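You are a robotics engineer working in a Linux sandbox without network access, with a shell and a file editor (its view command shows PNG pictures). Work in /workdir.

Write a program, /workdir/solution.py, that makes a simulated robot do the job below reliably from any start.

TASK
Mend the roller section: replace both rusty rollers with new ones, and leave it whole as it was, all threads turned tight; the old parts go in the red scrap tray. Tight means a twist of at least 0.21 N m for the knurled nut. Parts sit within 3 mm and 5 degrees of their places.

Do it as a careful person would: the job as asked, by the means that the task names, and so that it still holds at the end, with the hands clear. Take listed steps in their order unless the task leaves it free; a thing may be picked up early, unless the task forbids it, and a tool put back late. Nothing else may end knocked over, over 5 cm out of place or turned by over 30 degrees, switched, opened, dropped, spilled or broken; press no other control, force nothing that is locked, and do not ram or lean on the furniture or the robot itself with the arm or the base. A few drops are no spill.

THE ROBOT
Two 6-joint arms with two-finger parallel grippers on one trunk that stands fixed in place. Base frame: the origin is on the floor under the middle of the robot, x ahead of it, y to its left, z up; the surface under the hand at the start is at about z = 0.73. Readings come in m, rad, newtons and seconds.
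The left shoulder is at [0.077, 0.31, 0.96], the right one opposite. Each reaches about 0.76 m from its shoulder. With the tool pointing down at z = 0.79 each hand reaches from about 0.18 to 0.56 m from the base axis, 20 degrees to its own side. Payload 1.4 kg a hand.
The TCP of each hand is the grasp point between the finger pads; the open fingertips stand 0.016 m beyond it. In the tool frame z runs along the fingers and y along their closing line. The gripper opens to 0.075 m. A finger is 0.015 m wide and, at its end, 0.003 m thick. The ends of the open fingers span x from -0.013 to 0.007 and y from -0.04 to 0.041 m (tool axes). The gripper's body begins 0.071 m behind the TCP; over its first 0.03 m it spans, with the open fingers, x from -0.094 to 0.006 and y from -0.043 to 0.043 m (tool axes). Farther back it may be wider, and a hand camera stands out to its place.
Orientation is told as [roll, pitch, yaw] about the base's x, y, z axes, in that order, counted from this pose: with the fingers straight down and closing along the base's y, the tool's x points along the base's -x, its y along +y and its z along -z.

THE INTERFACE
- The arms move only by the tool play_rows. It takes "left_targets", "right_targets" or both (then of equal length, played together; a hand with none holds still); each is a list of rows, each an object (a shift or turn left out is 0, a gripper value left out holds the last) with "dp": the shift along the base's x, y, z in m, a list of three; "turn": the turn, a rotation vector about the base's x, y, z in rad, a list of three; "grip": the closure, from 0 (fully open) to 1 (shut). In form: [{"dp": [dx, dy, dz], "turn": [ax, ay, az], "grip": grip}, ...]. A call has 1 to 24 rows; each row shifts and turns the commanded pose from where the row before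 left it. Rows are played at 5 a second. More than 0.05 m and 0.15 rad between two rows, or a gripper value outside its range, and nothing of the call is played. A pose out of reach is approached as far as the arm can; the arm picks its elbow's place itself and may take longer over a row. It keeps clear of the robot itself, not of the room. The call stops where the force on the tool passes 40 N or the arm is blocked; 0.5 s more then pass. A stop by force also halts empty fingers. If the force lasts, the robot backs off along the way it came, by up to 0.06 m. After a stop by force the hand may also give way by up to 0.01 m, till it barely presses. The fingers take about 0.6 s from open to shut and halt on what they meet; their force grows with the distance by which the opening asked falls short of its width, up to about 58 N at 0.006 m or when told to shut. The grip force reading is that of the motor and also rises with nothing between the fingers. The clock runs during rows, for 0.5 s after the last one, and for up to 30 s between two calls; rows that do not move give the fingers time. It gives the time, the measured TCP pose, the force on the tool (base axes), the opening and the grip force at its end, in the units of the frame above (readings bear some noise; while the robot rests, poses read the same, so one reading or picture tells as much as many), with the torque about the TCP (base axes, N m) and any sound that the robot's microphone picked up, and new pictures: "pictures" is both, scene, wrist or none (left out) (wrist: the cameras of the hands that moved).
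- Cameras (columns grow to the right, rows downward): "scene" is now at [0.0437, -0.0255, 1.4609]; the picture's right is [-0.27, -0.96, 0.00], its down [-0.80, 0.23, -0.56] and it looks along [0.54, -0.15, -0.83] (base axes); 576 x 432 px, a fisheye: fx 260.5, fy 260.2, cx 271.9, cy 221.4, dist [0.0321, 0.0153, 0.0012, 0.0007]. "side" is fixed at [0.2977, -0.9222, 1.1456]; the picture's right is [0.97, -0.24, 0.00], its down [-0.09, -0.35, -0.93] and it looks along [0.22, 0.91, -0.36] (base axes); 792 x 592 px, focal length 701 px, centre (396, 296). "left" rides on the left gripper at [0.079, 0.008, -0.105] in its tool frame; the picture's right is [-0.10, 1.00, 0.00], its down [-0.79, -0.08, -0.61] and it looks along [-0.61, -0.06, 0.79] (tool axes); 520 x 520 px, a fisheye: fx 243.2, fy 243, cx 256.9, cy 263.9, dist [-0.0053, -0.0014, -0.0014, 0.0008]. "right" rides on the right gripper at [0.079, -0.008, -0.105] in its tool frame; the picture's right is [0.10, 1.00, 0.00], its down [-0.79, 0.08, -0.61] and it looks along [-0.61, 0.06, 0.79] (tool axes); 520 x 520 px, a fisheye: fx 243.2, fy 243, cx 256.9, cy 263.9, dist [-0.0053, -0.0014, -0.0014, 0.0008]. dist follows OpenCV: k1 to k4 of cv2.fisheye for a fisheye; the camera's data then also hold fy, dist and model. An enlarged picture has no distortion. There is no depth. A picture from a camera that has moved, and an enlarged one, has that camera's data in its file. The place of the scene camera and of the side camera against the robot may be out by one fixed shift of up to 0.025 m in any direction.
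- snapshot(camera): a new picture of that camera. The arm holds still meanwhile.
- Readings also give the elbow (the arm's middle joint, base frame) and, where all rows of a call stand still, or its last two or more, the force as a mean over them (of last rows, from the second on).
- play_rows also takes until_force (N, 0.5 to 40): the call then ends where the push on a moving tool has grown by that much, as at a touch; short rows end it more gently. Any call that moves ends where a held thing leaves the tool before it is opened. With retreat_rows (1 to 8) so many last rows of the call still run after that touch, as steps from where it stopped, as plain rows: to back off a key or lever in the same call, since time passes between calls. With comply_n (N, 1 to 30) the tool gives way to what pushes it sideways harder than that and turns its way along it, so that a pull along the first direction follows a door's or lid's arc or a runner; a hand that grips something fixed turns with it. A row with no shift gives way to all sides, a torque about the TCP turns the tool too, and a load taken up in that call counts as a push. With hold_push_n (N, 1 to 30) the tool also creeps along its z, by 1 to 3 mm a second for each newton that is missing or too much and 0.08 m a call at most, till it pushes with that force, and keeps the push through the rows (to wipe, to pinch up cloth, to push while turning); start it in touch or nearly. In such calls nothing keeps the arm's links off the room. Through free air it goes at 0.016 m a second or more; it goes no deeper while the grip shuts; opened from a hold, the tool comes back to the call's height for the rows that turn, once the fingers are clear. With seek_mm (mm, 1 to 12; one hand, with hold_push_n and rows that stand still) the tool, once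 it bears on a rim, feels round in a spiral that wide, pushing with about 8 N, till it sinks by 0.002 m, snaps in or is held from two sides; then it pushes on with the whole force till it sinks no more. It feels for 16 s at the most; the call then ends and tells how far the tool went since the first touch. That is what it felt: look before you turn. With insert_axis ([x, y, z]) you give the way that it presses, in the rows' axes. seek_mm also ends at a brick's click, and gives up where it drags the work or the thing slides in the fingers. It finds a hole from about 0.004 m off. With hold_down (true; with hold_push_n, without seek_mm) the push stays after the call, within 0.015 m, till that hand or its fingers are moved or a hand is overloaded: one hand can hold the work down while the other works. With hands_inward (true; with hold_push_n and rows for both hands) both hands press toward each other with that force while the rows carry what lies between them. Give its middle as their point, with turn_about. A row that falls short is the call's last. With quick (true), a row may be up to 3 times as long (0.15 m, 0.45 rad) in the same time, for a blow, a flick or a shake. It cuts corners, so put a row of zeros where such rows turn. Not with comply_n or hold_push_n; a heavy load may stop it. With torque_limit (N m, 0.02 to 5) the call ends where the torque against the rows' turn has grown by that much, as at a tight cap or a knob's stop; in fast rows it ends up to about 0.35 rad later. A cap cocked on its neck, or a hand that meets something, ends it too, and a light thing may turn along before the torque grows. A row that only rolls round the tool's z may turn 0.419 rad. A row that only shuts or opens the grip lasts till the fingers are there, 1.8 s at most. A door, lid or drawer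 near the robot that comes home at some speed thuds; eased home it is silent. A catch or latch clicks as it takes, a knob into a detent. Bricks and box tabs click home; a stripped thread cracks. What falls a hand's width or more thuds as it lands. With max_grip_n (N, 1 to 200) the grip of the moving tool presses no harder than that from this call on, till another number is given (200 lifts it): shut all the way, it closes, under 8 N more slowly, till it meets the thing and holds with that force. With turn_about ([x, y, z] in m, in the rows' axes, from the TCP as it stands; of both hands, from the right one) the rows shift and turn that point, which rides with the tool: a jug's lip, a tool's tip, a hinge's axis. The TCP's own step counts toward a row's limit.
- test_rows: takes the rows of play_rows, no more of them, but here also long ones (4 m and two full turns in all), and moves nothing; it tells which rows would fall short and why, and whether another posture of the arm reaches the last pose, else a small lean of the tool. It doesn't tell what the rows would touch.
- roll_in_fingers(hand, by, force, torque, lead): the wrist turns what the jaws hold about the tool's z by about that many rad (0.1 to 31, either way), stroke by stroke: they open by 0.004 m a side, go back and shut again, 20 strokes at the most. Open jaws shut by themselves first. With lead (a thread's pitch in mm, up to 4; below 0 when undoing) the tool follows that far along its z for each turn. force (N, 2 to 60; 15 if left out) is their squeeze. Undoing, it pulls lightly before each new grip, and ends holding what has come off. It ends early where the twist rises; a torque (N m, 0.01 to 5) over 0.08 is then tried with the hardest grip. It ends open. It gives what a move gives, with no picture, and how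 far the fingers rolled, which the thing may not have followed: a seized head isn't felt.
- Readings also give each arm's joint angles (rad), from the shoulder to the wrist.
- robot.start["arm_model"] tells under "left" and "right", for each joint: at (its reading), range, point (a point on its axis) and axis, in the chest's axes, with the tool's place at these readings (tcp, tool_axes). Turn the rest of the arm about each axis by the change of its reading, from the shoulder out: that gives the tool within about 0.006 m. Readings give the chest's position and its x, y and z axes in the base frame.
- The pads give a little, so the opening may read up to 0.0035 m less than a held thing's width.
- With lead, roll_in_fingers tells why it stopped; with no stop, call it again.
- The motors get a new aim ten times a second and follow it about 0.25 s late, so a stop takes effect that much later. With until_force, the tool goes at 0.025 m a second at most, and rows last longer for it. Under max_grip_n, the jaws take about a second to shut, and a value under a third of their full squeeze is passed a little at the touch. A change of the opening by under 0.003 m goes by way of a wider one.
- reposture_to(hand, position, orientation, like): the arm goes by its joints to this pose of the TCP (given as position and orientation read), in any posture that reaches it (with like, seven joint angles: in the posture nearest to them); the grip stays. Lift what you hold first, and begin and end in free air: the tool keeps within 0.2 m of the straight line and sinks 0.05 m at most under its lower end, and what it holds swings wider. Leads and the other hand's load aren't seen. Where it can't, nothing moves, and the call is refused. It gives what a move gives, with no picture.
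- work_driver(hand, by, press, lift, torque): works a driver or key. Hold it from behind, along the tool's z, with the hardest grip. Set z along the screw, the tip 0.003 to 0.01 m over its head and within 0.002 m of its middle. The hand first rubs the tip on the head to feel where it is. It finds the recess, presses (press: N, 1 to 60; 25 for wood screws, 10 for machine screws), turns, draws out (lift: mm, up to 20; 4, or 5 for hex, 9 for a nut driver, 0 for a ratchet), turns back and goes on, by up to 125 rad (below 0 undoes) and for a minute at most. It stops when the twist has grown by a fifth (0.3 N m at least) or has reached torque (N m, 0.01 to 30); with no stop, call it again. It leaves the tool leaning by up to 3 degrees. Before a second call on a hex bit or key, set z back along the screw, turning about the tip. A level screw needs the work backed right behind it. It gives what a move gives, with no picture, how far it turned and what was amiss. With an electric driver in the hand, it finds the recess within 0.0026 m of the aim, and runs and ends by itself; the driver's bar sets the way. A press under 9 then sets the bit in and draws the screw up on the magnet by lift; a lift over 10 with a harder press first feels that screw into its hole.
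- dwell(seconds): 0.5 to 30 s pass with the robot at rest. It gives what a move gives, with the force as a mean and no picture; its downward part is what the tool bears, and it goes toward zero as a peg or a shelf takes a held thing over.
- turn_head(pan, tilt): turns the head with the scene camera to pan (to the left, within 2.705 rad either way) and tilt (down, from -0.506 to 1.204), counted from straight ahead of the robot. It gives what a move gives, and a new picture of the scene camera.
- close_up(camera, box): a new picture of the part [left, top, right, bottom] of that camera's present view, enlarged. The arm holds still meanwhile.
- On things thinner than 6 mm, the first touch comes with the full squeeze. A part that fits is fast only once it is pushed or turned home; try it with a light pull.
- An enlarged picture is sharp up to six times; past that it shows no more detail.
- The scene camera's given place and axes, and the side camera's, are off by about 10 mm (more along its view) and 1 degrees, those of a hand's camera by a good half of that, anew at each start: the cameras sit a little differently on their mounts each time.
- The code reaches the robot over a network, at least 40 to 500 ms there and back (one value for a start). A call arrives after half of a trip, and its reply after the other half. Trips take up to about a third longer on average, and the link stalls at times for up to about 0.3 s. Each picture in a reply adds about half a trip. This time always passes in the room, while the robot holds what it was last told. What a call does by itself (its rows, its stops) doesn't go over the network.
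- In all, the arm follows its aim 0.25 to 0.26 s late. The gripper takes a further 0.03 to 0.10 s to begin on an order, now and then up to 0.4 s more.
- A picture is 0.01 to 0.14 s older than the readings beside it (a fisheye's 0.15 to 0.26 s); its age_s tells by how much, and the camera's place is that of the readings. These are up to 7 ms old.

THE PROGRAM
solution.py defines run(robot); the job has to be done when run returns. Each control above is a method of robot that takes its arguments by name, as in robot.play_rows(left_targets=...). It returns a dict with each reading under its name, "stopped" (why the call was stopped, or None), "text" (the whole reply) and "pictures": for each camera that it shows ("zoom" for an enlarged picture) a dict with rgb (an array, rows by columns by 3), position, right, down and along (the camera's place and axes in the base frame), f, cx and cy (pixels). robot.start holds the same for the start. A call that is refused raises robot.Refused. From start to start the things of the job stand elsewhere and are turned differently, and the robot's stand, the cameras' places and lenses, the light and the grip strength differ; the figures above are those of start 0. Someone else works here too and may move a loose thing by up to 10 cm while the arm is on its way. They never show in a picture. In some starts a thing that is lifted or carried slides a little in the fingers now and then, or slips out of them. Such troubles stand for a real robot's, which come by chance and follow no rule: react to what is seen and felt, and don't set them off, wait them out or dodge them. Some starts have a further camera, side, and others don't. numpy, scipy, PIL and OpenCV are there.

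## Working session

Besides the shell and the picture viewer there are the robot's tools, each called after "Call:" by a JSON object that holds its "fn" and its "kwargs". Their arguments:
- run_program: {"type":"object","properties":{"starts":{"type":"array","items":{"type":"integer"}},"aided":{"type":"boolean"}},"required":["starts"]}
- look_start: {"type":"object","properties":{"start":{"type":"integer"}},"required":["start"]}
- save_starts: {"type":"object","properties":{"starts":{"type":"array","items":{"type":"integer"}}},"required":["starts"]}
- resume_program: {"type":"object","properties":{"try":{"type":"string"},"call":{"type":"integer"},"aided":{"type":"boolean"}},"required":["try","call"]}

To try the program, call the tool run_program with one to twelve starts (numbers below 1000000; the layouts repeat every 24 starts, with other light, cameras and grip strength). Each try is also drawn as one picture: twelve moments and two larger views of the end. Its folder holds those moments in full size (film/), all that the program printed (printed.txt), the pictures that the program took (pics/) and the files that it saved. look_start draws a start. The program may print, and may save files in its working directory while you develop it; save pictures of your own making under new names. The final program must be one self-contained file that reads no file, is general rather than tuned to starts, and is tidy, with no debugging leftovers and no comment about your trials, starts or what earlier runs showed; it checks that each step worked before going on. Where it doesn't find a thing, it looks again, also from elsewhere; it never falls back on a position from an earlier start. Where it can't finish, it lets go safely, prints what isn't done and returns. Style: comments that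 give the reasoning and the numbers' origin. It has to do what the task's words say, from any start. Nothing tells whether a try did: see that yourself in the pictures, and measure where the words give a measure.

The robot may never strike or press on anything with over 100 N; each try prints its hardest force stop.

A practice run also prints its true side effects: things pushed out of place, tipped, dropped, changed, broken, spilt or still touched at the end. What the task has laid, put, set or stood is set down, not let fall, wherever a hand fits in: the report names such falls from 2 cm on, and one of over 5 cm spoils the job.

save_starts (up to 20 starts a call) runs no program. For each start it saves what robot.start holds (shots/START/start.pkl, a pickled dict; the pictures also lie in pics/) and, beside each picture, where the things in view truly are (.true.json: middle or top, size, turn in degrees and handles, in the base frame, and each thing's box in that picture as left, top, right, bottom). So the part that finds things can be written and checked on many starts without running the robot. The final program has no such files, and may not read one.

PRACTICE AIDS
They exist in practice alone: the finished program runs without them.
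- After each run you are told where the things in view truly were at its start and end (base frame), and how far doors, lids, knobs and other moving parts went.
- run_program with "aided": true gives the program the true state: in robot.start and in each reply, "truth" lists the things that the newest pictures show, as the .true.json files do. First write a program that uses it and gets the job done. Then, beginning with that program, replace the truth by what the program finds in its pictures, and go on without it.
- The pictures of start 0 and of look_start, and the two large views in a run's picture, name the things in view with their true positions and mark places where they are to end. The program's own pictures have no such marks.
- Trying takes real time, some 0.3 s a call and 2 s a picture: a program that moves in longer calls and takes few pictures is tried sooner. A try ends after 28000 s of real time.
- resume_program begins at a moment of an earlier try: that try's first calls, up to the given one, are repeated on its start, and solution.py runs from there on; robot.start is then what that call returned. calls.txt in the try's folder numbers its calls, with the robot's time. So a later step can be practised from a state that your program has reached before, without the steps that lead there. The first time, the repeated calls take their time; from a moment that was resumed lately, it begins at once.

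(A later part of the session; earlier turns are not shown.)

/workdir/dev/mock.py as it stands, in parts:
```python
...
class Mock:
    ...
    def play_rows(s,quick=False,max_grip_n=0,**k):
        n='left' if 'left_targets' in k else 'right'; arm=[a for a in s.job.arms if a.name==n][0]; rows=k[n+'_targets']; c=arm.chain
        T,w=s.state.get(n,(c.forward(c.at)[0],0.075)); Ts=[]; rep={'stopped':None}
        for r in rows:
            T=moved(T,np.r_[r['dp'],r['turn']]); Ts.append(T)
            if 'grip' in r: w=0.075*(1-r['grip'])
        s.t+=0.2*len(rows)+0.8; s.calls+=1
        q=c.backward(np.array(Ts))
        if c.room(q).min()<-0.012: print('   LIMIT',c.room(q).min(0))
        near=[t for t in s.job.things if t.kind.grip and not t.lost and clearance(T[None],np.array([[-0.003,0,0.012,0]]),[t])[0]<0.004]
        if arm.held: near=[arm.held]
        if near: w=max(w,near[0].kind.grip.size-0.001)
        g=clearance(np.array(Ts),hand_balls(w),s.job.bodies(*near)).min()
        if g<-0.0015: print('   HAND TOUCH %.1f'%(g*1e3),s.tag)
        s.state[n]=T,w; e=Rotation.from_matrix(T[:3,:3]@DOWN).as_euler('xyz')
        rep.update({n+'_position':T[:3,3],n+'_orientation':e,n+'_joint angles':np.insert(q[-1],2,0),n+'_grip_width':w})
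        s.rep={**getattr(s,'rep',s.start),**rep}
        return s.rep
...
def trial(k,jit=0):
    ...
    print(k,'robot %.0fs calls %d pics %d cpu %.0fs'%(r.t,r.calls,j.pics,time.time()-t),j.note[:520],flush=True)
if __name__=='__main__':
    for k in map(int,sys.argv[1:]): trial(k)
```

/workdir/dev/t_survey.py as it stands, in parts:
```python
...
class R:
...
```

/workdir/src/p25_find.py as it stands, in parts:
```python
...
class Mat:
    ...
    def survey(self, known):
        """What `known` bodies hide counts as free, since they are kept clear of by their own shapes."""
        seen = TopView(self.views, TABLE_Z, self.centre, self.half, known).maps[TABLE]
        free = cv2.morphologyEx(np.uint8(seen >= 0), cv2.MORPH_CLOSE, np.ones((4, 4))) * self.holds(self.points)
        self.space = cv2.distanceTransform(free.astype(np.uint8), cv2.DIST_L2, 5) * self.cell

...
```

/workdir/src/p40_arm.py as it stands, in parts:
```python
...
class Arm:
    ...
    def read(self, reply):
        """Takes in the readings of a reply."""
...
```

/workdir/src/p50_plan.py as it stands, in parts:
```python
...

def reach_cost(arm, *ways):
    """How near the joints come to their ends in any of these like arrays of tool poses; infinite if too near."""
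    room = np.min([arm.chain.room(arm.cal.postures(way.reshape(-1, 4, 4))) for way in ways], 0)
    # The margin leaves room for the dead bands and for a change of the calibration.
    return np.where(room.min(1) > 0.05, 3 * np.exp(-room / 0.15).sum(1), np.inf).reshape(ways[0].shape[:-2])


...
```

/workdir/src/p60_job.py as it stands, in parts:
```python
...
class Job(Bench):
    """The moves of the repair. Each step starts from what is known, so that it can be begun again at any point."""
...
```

Call:
{"fn": "run_program", "kwargs": {"starts": [300,301,302,303,304,305,306,307,308,309,310,311]}}

```text
start 300: the program ran to its end; ended at 1244 s after 409 calls; force stops 1, the hardest at 40 N; side effects: none; picture: runs/033_start300/film.png
truly, at the start (base frame, m): steel roller middle [0.38, 0.393, 0.758], turned -80.0 degrees; steel roller middle [0.445, 0.045, 0.774], turned -90.0 degrees; steel roller middle [0.547, 0.228, 0.75], turned -70.0 degrees; steel roller middle [0.445, -0.095, 0.774], turned -90.0 degrees; guide bar middle [0.352, 0.01, 0.789], turned -90.0 degrees; guide bar middle [0.538, 0.01, 0.789], turned -90.0 degrees; knurled nut middle [0.352, 0.01, 0.808], turned -90.0 degrees; knurled nut middle [0.538, 0.01, 0.808], turned -90.0 degrees; rusty roller middle [0.445, 0.115, 0.774], turned -90.0 degrees; rusty roller middle [0.445, -0.025, 0.774], turned -90.0 degrees; red scrap tray top [0.415, -0.325, 0.733], turned -90.0 degrees; roller cradle middle [0.386, 0.358, 0.74], turned -80.0 degrees; scrap tray middle [0.415, -0.325, 0.752], turned -90.0 degrees
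truly, at the end (base frame, m): steel roller middle [0.445, 0.115, 0.774], turned -90.0 degrees; steel roller middle [0.445, 0.045, 0.774], turned -90.0 degrees; steel roller middle [0.445, -0.025, 0.774], turned -90.0 degrees; steel roller middle [0.445, -0.095, 0.774], turned -90.0 degrees; guide bar middle [0.352, 0.011, 0.789], turned -90.0 degrees; guide bar middle [0.539, 0.01, 0.789], turned -90.0 degrees; knurled nut middle [0.28, 0.21, 0.74], turned -53.0 degrees; knurled nut middle [0.371, 0.264, 0.74], turned -83.0 degrees; rusty roller middle [0.412, -0.35, 0.754], turned -81.0 degrees; rusty roller middle [0.412, -0.295, 0.754], turned -81.0 degrees; red scrap tray top [0.415, -0.325, 0.733], turned -90.0 degrees; divider middle [0.435, -0.755, 0.786], turned -90.0 degrees; slotted stand middle [0.435, -0.805, 0.745], turned -90.0 degrees; spare reflector middle [0.395, 0.835, 0.739], turned 10.0 degrees; order card middle [0.435, -0.856, 0.775], turned 0.0 degrees; roller cradle middle [0.393, 0.361, 0.74], turned -78.0 degrees
Stopped: the fingers did not get around the nut. Not done: screwing the nuts tight, clearing the hands.

start 301: the program ran to its end; ended at 1338 s after 487 calls; force stops 0; side effects: none; picture: runs/033_start301/film.png
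truly, at the start (base frame, m): steel roller middle [0.284, 0.077, 0.75], turned -7.0 degrees; steel roller middle [0.445, -0.005, 0.774], turned -90.0 degrees; steel roller middle [0.367, 0.287, 0.758], turned -98.0 degrees; steel roller middle [0.445, -0.145, 0.774], turned -90.0 degrees; guide bar middle [0.352, -0.04, 0.789], turned -90.0 degrees; guide bar middle [0.538, -0.04, 0.789], turned -90.0 degrees; knurled nut middle [0.352, -0.04, 0.808], turned -90.0 degrees; knurled nut middle [0.538, -0.04, 0.808], turned -90.0 degrees; rusty roller middle [0.445, 0.065, 0.774], turned -90.0 degrees; rusty roller middle [0.445, -0.075, 0.774], turned -90.0 degrees; red scrap tray top [0.415, -0.375, 0.733], turned -90.0 degrees; roller cradle middle [0.372, 0.323, 0.74], turned -98.0 degrees; scrap tray middle [0.415, -0.375, 0.752], turned -90.0 degrees; leaflet middle [0.673, 0.026, 0.863], turned -92.0 degrees
truly, at the end (base frame, m): steel roller middle [0.444, -0.075, 0.774], turned -90.0 degrees; steel roller middle [0.445, -0.005, 0.774], turned -90.0 degrees; steel roller middle [0.444, 0.065, 0.774], turned -90.0 degrees; steel roller middle [0.445, -0.145, 0.774], turned -90.0 degrees; guide bar middle [0.352, -0.041, 0.789], turned -90.0 degrees; guide bar middle [0.538, -0.041, 0.789], turned -90.0 degrees; knurled nut middle [0.352, -0.04, 0.808], turned -29.0 degrees; knurled nut middle [0.538, -0.04, 0.808], turned -116.0 degrees; rusty roller middle [0.428, -0.405, 0.754], turned -81.0 degrees; rusty roller middle [0.415, -0.348, 0.754], turned -81.0 degrees; red scrap tray top [0.415, -0.375, 0.733], turned -90.0 degrees; spare reflector middle [0.395, 0.785, 0.739], turned 10.0 degrees; divider middle [0.435, -0.805, 0.786], turned -90.0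 degrees; roller cradle middle [0.372, 0.323, 0.74], turned -98.0 degrees; scrap tray middle [0.415, -0.375, 0.752], turned -90.0 degrees; brown mailer right inner wall middle [0.36, 0.911, 0.731], turned to 0.0 degrees (shut 90.0, open 0.0)
truly, parts that move: brown mailer right inner wall turns from 90 (shut) to 0 (open) degrees: 0 at the start, 0 to 0 on the way, 0 at the end
Both rusty rollers are replaced and in the scrap tray, and both nuts are tight.

start 302: the program ran to its end; ended at 1161 s after 452 calls; force stops 0; side effects: none; picture: runs/033_start302/film.png
truly, at the start (base frame, m): steel roller middle [0.307, 0.309, 0.758], turned -72.0 degrees; steel roller middle [0.395, -0.055, 0.774], turned -90.0 degrees; steel roller middle [0.3, 0.119, 0.75], turned -101.0 degrees; steel roller middle [0.395, -0.195, 0.774], turned -90.0 degrees; guide bar middle [0.302, -0.09, 0.789], turned -90.0 degrees; guide bar middle [0.488, -0.09, 0.789], turned -90.0 degrees; knurled nut middle [0.302, -0.09, 0.808], turned -90.0 degrees; knurled nut middle [0.488, -0.09, 0.808], turned -90.0 degrees; rusty roller middle [0.395, 0.015, 0.774], turned -90.0 degrees; rusty roller middle [0.395, -0.125, 0.774], turned -90.0 degrees; red scrap tray top [0.365, -0.425, 0.733], turned -90.0 degrees; roller cradle middle [0.318, 0.274, 0.74], turned -72.0 degrees; scrap tray middle [0.365, -0.425, 0.752], turned -90.0 degrees; leaflet middle [0.697, -0.215, 0.863], turned -90.0 degrees
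truly, at the end (base frame, m): steel roller middle [0.396, 0.015, 0.774], turned -90.0 degrees; steel roller middle [0.395, -0.055, 0.774], turned -90.0 degrees; steel roller middle [0.394, -0.125, 0.774], turned 90.0 degrees; steel roller middle [0.395, -0.195, 0.774], turned -90.0 degrees; guide bar middle [0.302, -0.091, 0.789], turned -90.0 degrees; guide bar middle [0.488, -0.09, 0.789], turned -90.0 degrees; knurled nut middle [0.302, -0.09, 0.808], turned -26.0 degrees; knurled nut middle [0.488, -0.09, 0.808], turned -24.0 degrees; rusty roller middle [0.364, -0.463, 0.754], turned -90.0 degrees; rusty roller middle [0.364, -0.397, 0.754], turned -81.0 degrees; red scrap tray top [0.365, -0.425, 0.733], turned -90.0 degrees; spare reflector middle [0.345, 0.735, 0.739], turned 10.0 degrees; scrap tray middle [0.365, -0.425, 0.752], turned -90.0 degrees; brown mailer right inner wall middle [0.31, 0.861, 0.731], turned to 0.0 degrees (shut 90.0, open 0.0); divider middle [0.385, -0.855, 0.786], turned -90.0 degrees; brown mailer right wall top middle [0.31, 0.895, 0.731], turned to 0.0 degrees (shut 90.0, open 0.0)
truly, parts that move: brown mailer right inner wall turns from 90 (shut) to 0 (open) degrees: 0 at the start, 0 to 0 on the way, 0 at the end; brown mailer right wall top turns from 90 (shut) to 0 (open) degrees: 0 at the start, 0 to 0 on the way, 0 at the end; brown mailer right front ear turns from 90 (shut) to 0 (open) degrees: -0 at the start, -0 to -0 on the way, -0 at the end
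Both rusty rollers are replaced and in the scrap tray, and both nuts are tight.

start 303: the program ran to its end; ended at 1511 s after 532 calls; force stops 0; side effects: none; picture: runs/033_start303/film.png
truly, at the start (base frame, m): steel roller middle [0.451, 0.432, 0.75], turned 68.0 degrees; steel roller middle [0.445, -0.005, 0.774], turned -90.0 degrees; steel roller middle [0.32, 0.194, 0.75], turned 58.0 degrees; steel roller middle [0.445, -0.145, 0.774], turned -90.0 degrees; guide bar middle [0.352, -0.04, 0.789], turned -90.0 degrees; guide bar middle [0.538, -0.04, 0.789], turned -90.0 degrees; knurled nut middle [0.352, -0.04, 0.808], turned -90.0 degrees; knurled nut middle [0.538, -0.04, 0.808], turned -90.0 degrees; rusty roller middle [0.445, 0.065, 0.774], turned -90.0 degrees; rusty roller middle [0.445, -0.075, 0.774], turned -90.0 degrees; red scrap tray top [0.415, -0.375, 0.733], turned -90.0 degrees; roller cradle middle [0.415, 0.28, 0.74], turned -90.0 degrees; scrap tray middle [0.415, -0.375, 0.752], turned -90.0 degrees
truly, at the end (base frame, m): steel roller middle [0.445, 0.065, 0.774], turned 90.0 degrees; steel roller middle [0.445, -0.005, 0.774], turned -90.0 degrees; steel roller middle [0.444, -0.075, 0.774], turned -90.0 degrees; steel roller middle [0.445, -0.145, 0.774], turned -90.0 degrees; guide bar middle [0.352, -0.041, 0.789], turned -90.0 degrees; guide bar middle [0.538, -0.039, 0.789], turned -90.0 degrees; knurled nut middle [0.352, -0.04, 0.808], turned -39.0 degrees; knurled nut middle [0.538, -0.04, 0.808], turned -100.0 degrees; rusty roller middle [0.414, -0.401, 0.754], turned -90.0 degrees; rusty roller middle [0.416, -0.333, 0.754], turned -90.0 degrees; red scrap tray top [0.415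, -0.375, 0.733], turned -90.0 degrees; divider middle [0.435, -0.805, 0.786], turned -90.0 degrees; spare reflector middle [0.395, 0.785, 0.739], turned 10.0 degrees; scrap tray middle [0.415, -0.375, 0.752], turned -90.0 degrees
truly, parts that move: brown mailer right inner wall turns from 90 (shut) to 0 (open) degrees: 0 at the start, 0 to 0 on the way, 0 at the end; brown mailer right wall top turns from 90 (shut) to 0 (open) degrees: 0 at the start, 0 to 0 on the way, 0 at the end
Both rusty rollers are replaced and in the scrap tray, and both nuts are tight.

start 304: the program ran to its end; ended at 1570 s after 566 calls; force stops 1, the hardest at 40 N; side effects: none; picture: runs/033_start304/film.png
truly, at the start (base frame, m): steel roller middle [0.418, 0.34, 0.758], turned -101.0 degrees; steel roller middle [0.495, -0.005, 0.774], turned -90.0 degrees; steel roller middle [0.428, 0.265, 0.758], turned -102.0 degrees; steel roller middle [0.495, -0.145, 0.774], turned -90.0 degrees; guide bar middle [0.402, -0.04, 0.789], turned -90.0 degrees; guide bar middle [0.588, -0.04, 0.789], turned -90.0 degrees; knurled nut middle [0.402, -0.04, 0.808], turned -90.0 degrees; knurled nut middle [0.588, -0.04, 0.808], turned -90.0 degrees; rusty roller middle [0.495, 0.065, 0.774], turned -90.0 degrees; rusty roller middle [0.495, -0.075, 0.774], turned -90.0 degrees; red scrap tray top [0.465, -0.375, 0.733], turned -90.0 degrees; roller cradle middle [0.411, 0.304, 0.74], turned -101.0 degrees; scrap tray middle [0.465, -0.375, 0.752], turned -90.0 degrees
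truly, at the end (base frame, m): steel roller middle [0.494, 0.065, 0.774], turned -90.0 degrees; steel roller middle [0.495, -0.005, 0.774], turned -90.0 degrees; steel roller middle [0.496, -0.075, 0.774], turned -90.0 degrees; steel roller middle [0.495, -0.145, 0.774], turned -90.0 degrees; guide bar middle [0.402, -0.04, 0.789], turned -90.0 degrees; guide bar middle [0.589, -0.04, 0.789], turned -90.0 degrees; knurled nut middle [0.402, -0.04, 0.808], turned -39.0 degrees; knurled nut middle [0.588, -0.04, 0.808], turned -87.0 degrees; rusty roller middle [0.463, -0.412, 0.754], turned -90.0 degrees; rusty roller middle [0.464, -0.347, 0.754], turned -82.0 degrees; red scrap tray top [0.465, -0.375, 0.733], turned -90.0 degrees; spare reflector middle [0.445, 0.785, 0.739], turned 10.0 degrees; divider middle [0.485, -0.805, 0.786], turned -90.0 degrees
truly, parts that move: brown mailer right inner wall turns from 90 (shut) to 0 (open) degrees: 0 at the start, 0 to 0 on the way, 0 at the end
Both rusty rollers are replaced and in the scrap tray, and both nuts are tight.

start 305: the program ran to its end; ended at 1417 s after 489 calls; force stops 0; side effects: none; picture: runs/033_start305/film.png
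truly, at the start (base frame, m): steel roller middle [0.436, 0.351, 0.75], turned -113.0 degrees; steel roller middle [0.445, -0.105, 0.774], turned -90.0 degrees; steel roller middle [0.482, 0.094, 0.758], turned -91.0 degrees; steel roller middle [0.445, -0.245, 0.774], turned -90.0 degrees; guide bar middle [0.352, -0.14, 0.789], turned -90.0 degrees; guide bar middle [0.538, -0.14, 0.789], turned -90.0 degrees; knurled nut middle [0.352, -0.14, 0.808], turned -90.0 degrees; knurled nut middle [0.538, -0.14, 0.808], turned -90.0 degrees; rusty roller middle [0.445, -0.035, 0.774], turned -90.0 degrees; rusty roller middle [0.445, -0.175, 0.774], turned -90.0 degrees; red scrap tray top [0.415, -0.475, 0.733], turned -90.0 degrees; roller cradle middle [0.482, 0.13, 0.74], turned -91.0 degrees; scrap tray middle [0.415, -0.475, 0.752], turned -90.0 degrees
truly, at the end (base frame, m): steel roller middle [0.444, -0.035, 0.774], turned -90.0 degrees; steel roller middle [0.445, -0.105, 0.774], turned -90.0 degrees; steel roller middle [0.446, -0.175, 0.774], turned -90.0 degrees; steel roller middle [0.445, -0.245, 0.774], turned -90.0 degrees; guide bar middle [0.352, -0.14, 0.789], turned -90.0 degrees; guide bar middle [0.538, -0.14, 0.789], turned -90.0 degrees; knurled nut middle [0.352, -0.14, 0.808], turned -38.0 degrees; knurled nut middle [0.538, -0.14, 0.808], turned -118.0 degrees; rusty roller middle [0.412, -0.512, 0.754], turned -90.0 degrees; rusty roller middle [0.413, -0.447, 0.754], turned -81.0 degrees; red scrap tray top [0.415, -0.475, 0.733], turned -90.0 degrees; spare reflector middle [0.395, 0.685, 0.739], turned 10.0 degrees; brown mailer right inner wall middle [0.36, 0.811, 0.731], turned to 0.0 degrees (shut 90.0, open 0.0); scrap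 tray middle [0.415, -0.475, 0.752], turned -90.0 degrees; brown mailer right front ear middle [0.263, 0.885, 0.731], turned to -0.0 degrees (shut 90.0, open 0.0); brown mailer right wall top middle [0.36, 0.845, 0.731], turned to 0.0 degrees (shut 90.0, open 0.0)
truly, parts that move: brown mailer right inner wall turns from 90 (shut) to 0 (open) degrees: 0 at the start, 0 to 0 on the way, 0 at the end; brown mailer right front ear turns from 90 (shut) to 0 (open) degrees: -0 at the start, -0 to -0 on the way, -0 at the end; brown mailer right wall top turns from 90 (shut) to 0 (open) degrees: 0 at the start, 0 to 0 on the way, 0 at the end
Both rusty rollers are replaced and in the scrap tray, and both nuts are tight.

start 306: the program ran to its end; ended at 1581 s after 531 calls; force stops 0; side effects: none; picture: runs/033_start306/film.png
truly, at the start (base frame, m): steel roller middle [0.311, 0.271, 0.75], turned 12.0 degrees; steel roller middle [0.495, -0.005, 0.774], turned -90.0 degrees; steel roller middle [0.616, 0.199, 0.752], turned -105.0 degrees; steel roller middle [0.495, -0.145, 0.774], turned -90.0 degrees; guide bar middle [0.402, -0.04, 0.789], turned -90.0 degrees; guide bar middle [0.588, -0.04, 0.789], turned -90.0 degrees; knurled nut middle [0.402, -0.04, 0.808], turned -90.0 degrees; knurled nut middle [0.588, -0.04, 0.808], turned -90.0 degrees; rusty roller middle [0.495, 0.065, 0.774], turned -90.0 degrees; rusty roller middle [0.495, -0.075, 0.774], turned -90.0 degrees; red scrap tray top [0.465, -0.375, 0.733], turned -90.0 degrees; roller cradle middle [0.471, 0.296, 0.74], turned -95.0 degrees; scrap tray middle [0.465, -0.375, 0.752], turned -90.0 degrees
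truly, at the end (base frame, m): steel roller middle [0.497, 0.065, 0.774], turned 90.0 degrees; steel roller middle [0.495, -0.005, 0.774], turned -90.0 degrees; steel roller middle [0.495, -0.075, 0.774], turned -90.0 degrees; steel roller middle [0.495, -0.145, 0.774], turned -90.0 degrees; guide bar middle [0.402, -0.041, 0.789], turned -90.0 degrees; guide bar middle [0.588, -0.04, 0.789], turned -90.0 degrees; knurled nut middle [0.402, -0.04, 0.808], turned -27.0 degrees; knurled nut middle [0.588, -0.04, 0.808], turned -4.0 degrees; rusty roller middle [0.465, -0.414, 0.754], turned -90.0 degrees; rusty roller middle [0.464, -0.347, 0.754], turned -81.0 degrees; red scrap tray top [0.465, -0.375, 0.733], turned -90.0 degrees; spare reflector middle [0.445, 0.785, 0.739], turned 10.0 degrees; divider middle [0.485, -0.805, 0.786], turned -90.0 degrees
truly, parts that move: brown mailer right inner wall turns from 90 (shut) to 0 (open) degrees: 0 at the start, 0 to 0 on the way, 0 at the end; brown mailer right wall top turns from 90 (shut) to 0 (open) degrees: 0 at the start, 0 to 0 on the way, 0 at the end
Both rusty rollers are replaced and in the scrap tray, and both nuts are tight.

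start 307: the program ran to its end; ended at 1111 s after 443 calls; force stops 0; side effects: none; picture: runs/033_start307/film.png
truly, at the start (base frame, m): steel roller middle [0.445, 0.23, 0.758], turned -68.0 degrees; steel roller middle [0.395, -0.105, 0.774], turned -90.0 degrees; steel roller middle [0.481, 0.105, 0.75], turned -69.0 degrees; steel roller middle [0.395, -0.245, 0.774], turned -90.0 degrees; guide bar middle [0.302, -0.14, 0.789], turned -90.0 degrees; guide bar middle [0.488, -0.14, 0.789], turned -90.0 degrees; knurled nut middle [0.302, -0.14, 0.808], turned -90.0 degrees; knurled nut middle [0.488, -0.14, 0.808], turned -90.0 degrees; rusty roller middle [0.395, -0.035, 0.774], turned -90.0 degrees; rusty roller middle [0.395, -0.175, 0.774], turned -90.0 degrees; red scrap tray top [0.365, -0.475, 0.733], turned -90.0 degrees; scrap tray middle [0.365, -0.475, 0.752], turned -90.0 degrees; roller cradle middle [0.459, 0.196, 0.74], turned -68.0 degrees
truly, at the end (base frame, m): steel roller middle [0.396, -0.035, 0.774], turned -90.0 degrees; steel roller middle [0.395, -0.105, 0.774], turned -90.0 degrees; steel roller middle [0.393, -0.175, 0.774], turned -90.0 degrees; steel roller middle [0.395, -0.245, 0.774], turned -90.0 degrees; guide bar middle [0.302, -0.141, 0.789], turned -90.0 degrees; guide bar middle [0.488, -0.14, 0.789], turned -90.0 degrees; knurled nut middle [0.302, -0.14, 0.808], turned -72.0 degrees; knurled nut middle [0.488, -0.14, 0.808], turned -88.0 degrees; rusty roller middle [0.364, -0.512, 0.754], turned -90.0 degrees; rusty roller middle [0.366, -0.449, 0.754], turned -81.0 degrees; red scrap tray top [0.365, -0.475, 0.733], turned -90.0 degrees; spare reflector middle [0.345, 0.685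, 0.739], turned 10.0 degrees; scrap tray middle [0.365, -0.475, 0.752], turned -90.0 degrees; brown mailer right inner wall middle [0.31, 0.811, 0.731], turned to 0.0 degrees (shut 90.0, open 0.0); brown mailer right front ear middle [0.213, 0.885, 0.731], turned to -0.0 degrees (shut 90.0, open 0.0); brown mailer right wall top middle [0.31, 0.845, 0.731], turned to 0.0 degrees (shut 90.0, open 0.0)
truly, parts that move: brown mailer right inner wall turns from 90 (shut) to 0 (open) degrees: 0 at the start, 0 to 0 on the way, 0 at the end; brown mailer right front ear turns from 90 (shut) to 0 (open) degrees: -0 at the start, -0 to -0 on the way, -0 at the end; brown mailer right wall top turns from 90 (shut) to 0 (open) degrees: 0 at the start, 0 to 0 on the way, 0 at the end; brown mailer right outer wall turns from 90 (shut) to 0 (open) degrees: 0 at the start, 0 to 0 on the way, 0 at the end
Both rusty rollers are replaced and in the scrap tray, and both nuts are tight.

start 308: the program ran to its end; ended at 1338 s after 523 calls; force stops 0; side effects: none; picture: runs/033_start308/film.png
truly, at the start (base frame, m): steel roller middle [0.619, 0.174, 0.755], turned -75.0 degrees; steel roller middle [0.445, -0.105, 0.774], turned -90.0 degrees; steel roller middle [0.279, 0.003, 0.75], turned -173.0 degrees; steel roller middle [0.445, -0.245, 0.774], turned -90.0 degrees; guide bar middle [0.352, -0.14, 0.789], turned -90.0 degrees; guide bar middle [0.538, -0.14, 0.789], turned -90.0 degrees; knurled nut middle [0.352, -0.14, 0.808], turned -90.0 degrees; knurled nut middle [0.538, -0.14, 0.808], turned -90.0 degrees; rusty roller middle [0.445, -0.035, 0.774], turned -90.0 degrees; rusty roller middle [0.445, -0.175, 0.774], turned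 -90.0 degrees; red scrap tray top [0.415, -0.475, 0.733], turned -90.0 degrees; scrap tray middle [0.415, -0.475, 0.752], turned -90.0 degrees; roller cradle middle [0.497, 0.169, 0.74], turned -68.0 degrees
truly, at the end (base frame, m): steel roller middle [0.446, -0.035, 0.774], turned -90.0 degrees; steel roller middle [0.445, -0.105, 0.774], turned -90.0 degrees; steel roller middle [0.444, -0.175, 0.774], turned 90.0 degrees; steel roller middle [0.445, -0.245, 0.774], turned -90.0 degrees; guide bar middle [0.352, -0.14, 0.789], turned -90.0 degrees; guide bar middle [0.538, -0.14, 0.789], turned -90.0 degrees; knurled nut middle [0.352, -0.14, 0.808], turned -36.0 degrees; knurled nut middle [0.538, -0.14, 0.808], turned -44.0 degrees; rusty roller middle [0.412, -0.511, 0.754], turned -90.0 degrees; rusty roller middle [0.414, -0.445, 0.754], turned -81.0 degrees; red scrap tray top [0.415, -0.475, 0.733], turned -90.0 degrees; spare reflector middle [0.395, 0.685, 0.739], turned 10.0 degrees; brown mailer right inner wall middle [0.36, 0.811, 0.731], turned to 0.0 degrees (shut 90.0, open 0.0); scrap tray middle [0.415, -0.475, 0.752], turned -90.0 degrees; brown mailer right front ear middle [0.263, 0.885, 0.731], turned to -0.0 degrees (shut 90.0, open 0.0); brown mailer right wall top middle [0.36, 0.845, 0.731], turned to 0.0 degrees (shut 90.0, open 0.0)
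truly, parts that move: brown mailer right inner wall turns from 90 (shut) to 0 (open) degrees: 0 at the start, 0 to 0 on the way, 0 at the end; brown mailer right front ear turns from 90 (shut) to 0 (open) degrees: -0 at the start, -0 to -0 on the way, -0 at the end; brown mailer right wall top turns from 90 (shut) to 0 (open) degrees: 0 at the start, 0 to 0 on the way, 0 at the end; brown mailer right outer wall turns from 90 (shut) to 0 (open) degrees: 0 at the start, 0 to 0 on the way, 0 at the end; brown mailer right back ear turns from 90 (shut) to 0 (open) degrees: 0 at the start, 0 to 0 on the way, 0 at the end
Both rusty rollers are replaced and in the scrap tray, and both nuts are tight.

start 309: the program ran to its end; ended at 1363 s after 512 calls; force stops 0; side effects: none; picture: runs/033_start309/film.png
truly, at the start (base frame, m): steel roller middle [0.237, 0.508, 0.758], turned -52.0 degrees; steel roller middle [0.495, 0.276, 0.774], turned -45.0 degrees; steel roller middle [0.473, 0.465, 0.75], turned -39.0 degrees; steel roller middle [0.594, 0.177, 0.774], turned -45.0 degrees; guide bar middle [0.454, 0.185, 0.789], turned -45.0 degrees; guide bar middle [0.585, 0.317, 0.789], turned -45.0 degrees; knurled nut middle [0.454, 0.185, 0.808], turned -45.0 degrees; knurled nut middle [0.585, 0.317, 0.808], turned -45.0 degrees; rusty roller middle [0.445, 0.325, 0.774], turned -45.0 degrees; rusty roller middle [0.544, 0.226, 0.774], turned -45.0 degrees; red scrap tray top [0.735, -0.007, 0.733], turned -45.0 degrees; roller cradle middle [0.259, 0.48, 0.74], turned -52.0 degrees
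truly, at the end (base frame, m): steel roller middle [0.446, 0.326, 0.774], turned -45.0 degrees; steel roller middle [0.495, 0.276, 0.774], turned -45.0 degrees; steel roller middle [0.543, 0.226, 0.774], turned -45.0 degrees; steel roller middle [0.594, 0.177, 0.774], turned -45.0 degrees; guide bar middle [0.454, 0.185, 0.789], turned -45.0 degrees; guide bar middle [0.585, 0.317, 0.789], turned -45.0 degrees; knurled nut middle [0.454, 0.185, 0.808], turned 9.0 degrees; knurled nut middle [0.585, 0.317, 0.808], turned -50.0 degrees; rusty roller middle [0.725, 0.002, 0.754], turned -45.0 degrees; rusty roller middle [0.774, -0.044, 0.754], turned -43.0 degrees; red scrap tray top [0.736, -0.006, 0.733], turned -45.0 degrees; roller cradle middle [0.259, 0.479, 0.74], turned -52.0 degrees; spare reflector middle [-0.099, 0.799, 0.739], turned 55.0 degrees
Both rusty rollers are replaced and in the scrap tray, and both nuts are tight.

start 310: the program did not end by itself; ended at 598 s after 195 calls; force stops 0; side effects: none; picture: runs/033_start310/film.png
truly, at the start (base frame, m): steel roller middle [0.452, 0.361, 0.758], turned -90.0 degrees; steel roller middle [0.495, -0.005, 0.774], turned -90.0 degrees; steel roller middle [0.585, 0.234, 0.752], turned 40.0 degrees; steel roller middle [0.495, -0.145, 0.774], turned -90.0 degrees; guide bar middle [0.402, -0.04, 0.789], turned -90.0 degrees; guide bar middle [0.588, -0.04, 0.789], turned -90.0 degrees; knurled nut middle [0.402, -0.04, 0.808], turned -90.0 degrees; knurled nut middle [0.588, -0.04, 0.808], turned -90.0 degrees; rusty roller middle [0.495, 0.065, 0.774], turned -90.0 degrees; rusty roller middle [0.495, -0.075, 0.774], turned -90.0 degrees; red scrap tray top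 [0.465, -0.375, 0.733], turned -90.0 degrees; roller cradle middle [0.452, 0.325, 0.74], turned -90.0 degrees; scrap tray middle [0.465, -0.375, 0.752], turned -90.0 degrees
truly, at the end (base frame, m): steel roller middle [0.452, 0.361, 0.758], turned -90.0 degrees; steel roller middle [0.495, -0.005, 0.774], turned -90.0 degrees; steel roller middle [0.585, 0.234, 0.752], turned 40.0 degrees; steel roller middle [0.495, -0.145, 0.774], turned -90.0 degrees; guide bar middle [0.353, 0.015, 0.739], turned -90.0 degrees; guide bar middle [0.588, -0.04, 0.789], turned -90.0 degrees; knurled nut middle [0.326, -0.223, 0.74], turned -19.0 degrees; knurled nut middle [0.433, 0.186, 0.74], turned -36.0 degrees; rusty roller middle [0.495, 0.065, 0.774], turned -90.0 degrees; rusty roller middle [0.495, -0.075, 0.774], turned -90.0 degrees; roller cradle middle [0.452, 0.325, 0.74], turned -90.0 degrees; scrap tray middle [0.465, -0.375, 0.752], turned -90.0 degrees; leaflet middle [0.779, -0.116, 0.863], turned -101.0 degrees; spare reflector middle [0.445, 0.785, 0.739], turned 10.0 degrees

start 311: the program ran to its end; ended at 1253 s after 499 calls; force stops 0; side effects: none; picture: runs/033_start311/film.png
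truly, at the start (base frame, m): steel roller middle [0.376, 0.368, 0.75], turned 127.0 degrees; steel roller middle [0.445, -0.055, 0.774], turned -90.0 degrees; steel roller middle [0.481, 0.138, 0.75], turned 96.0 degrees; steel roller middle [0.445, -0.195, 0.774], turned -90.0 degrees; guide bar middle [0.352, -0.09, 0.789], turned -90.0 degrees; guide bar middle [0.538, -0.09, 0.789], turned -90.0 degrees; knurled nut middle [0.352, -0.09, 0.808], turned -90.0 degrees; knurled nut middle [0.538, -0.09, 0.808], turned -90.0 degrees; rusty roller middle [0.445, 0.015, 0.774], turned -90.0 degrees; rusty roller middle [0.445, -0.125, 0.774], turned -90.0 degrees; red scrap tray top [0.415, -0.425, 0.733], turned -90.0 degrees; roller cradle middle [0.415, 0.23, 0.74], turned -90.0 degrees; scrap tray middle [0.415, -0.425, 0.752], turned -90.0 degrees
truly, at the end (base frame, m): steel roller middle [0.445, 0.015, 0.774], turned 90.0 degrees; steel roller middle [0.445, -0.055, 0.774], turned -90.0 degrees; steel roller middle [0.443, -0.125, 0.774], turned 90.0 degrees; steel roller middle [0.445, -0.195, 0.774], turned -90.0 degrees; guide bar middle [0.352, -0.09, 0.789], turned -90.0 degrees; guide bar middle [0.539, -0.09, 0.789], turned -90.0 degrees; knurled nut middle [0.352, -0.09, 0.808], turned -29.0 degrees; knurled nut middle [0.538, -0.09, 0.808], turned -59.0 degrees; rusty roller middle [0.415, -0.462, 0.754], turned -90.0 degrees; rusty roller middle [0.415, -0.399, 0.754], turned -81.0 degrees; red scrap tray top [0.415, -0.425, 0.733], turned -90.0 degrees; spare reflector middle [0.395, 0.735, 0.739], turned 10.0 degrees; brown mailer right inner wall middle [0.36, 0.861, 0.731], turned to 0.0 degrees (shut 90.0, open 0.0); scrap tray middle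 [0.415, -0.425, 0.752], turned -90.0 degrees; brown mailer right front ear middle [0.263, 0.935, 0.731], turned to -0.0 degrees (shut 90.0, open 0.0); divider middle [0.435, -0.855, 0.786], turned -90.0 degrees
truly, parts that move: brown mailer right inner wall turns from 90 (shut) to 0 (open) degrees: 0 at the start, 0 to 0 on the way, 0 at the end; brown mailer right front ear turns from 90 (shut) to 0 (open) degrees: -0 at the start, -0 to -0 on the way, -0 at the end; brown mailer right wall top turns from 90 (shut) to 0 (open) degrees: 0 at the start, 0 to 0 on the way, 0 at the end
Both rusty rollers are replaced and in the scrap tray, and both nuts are tight.
```

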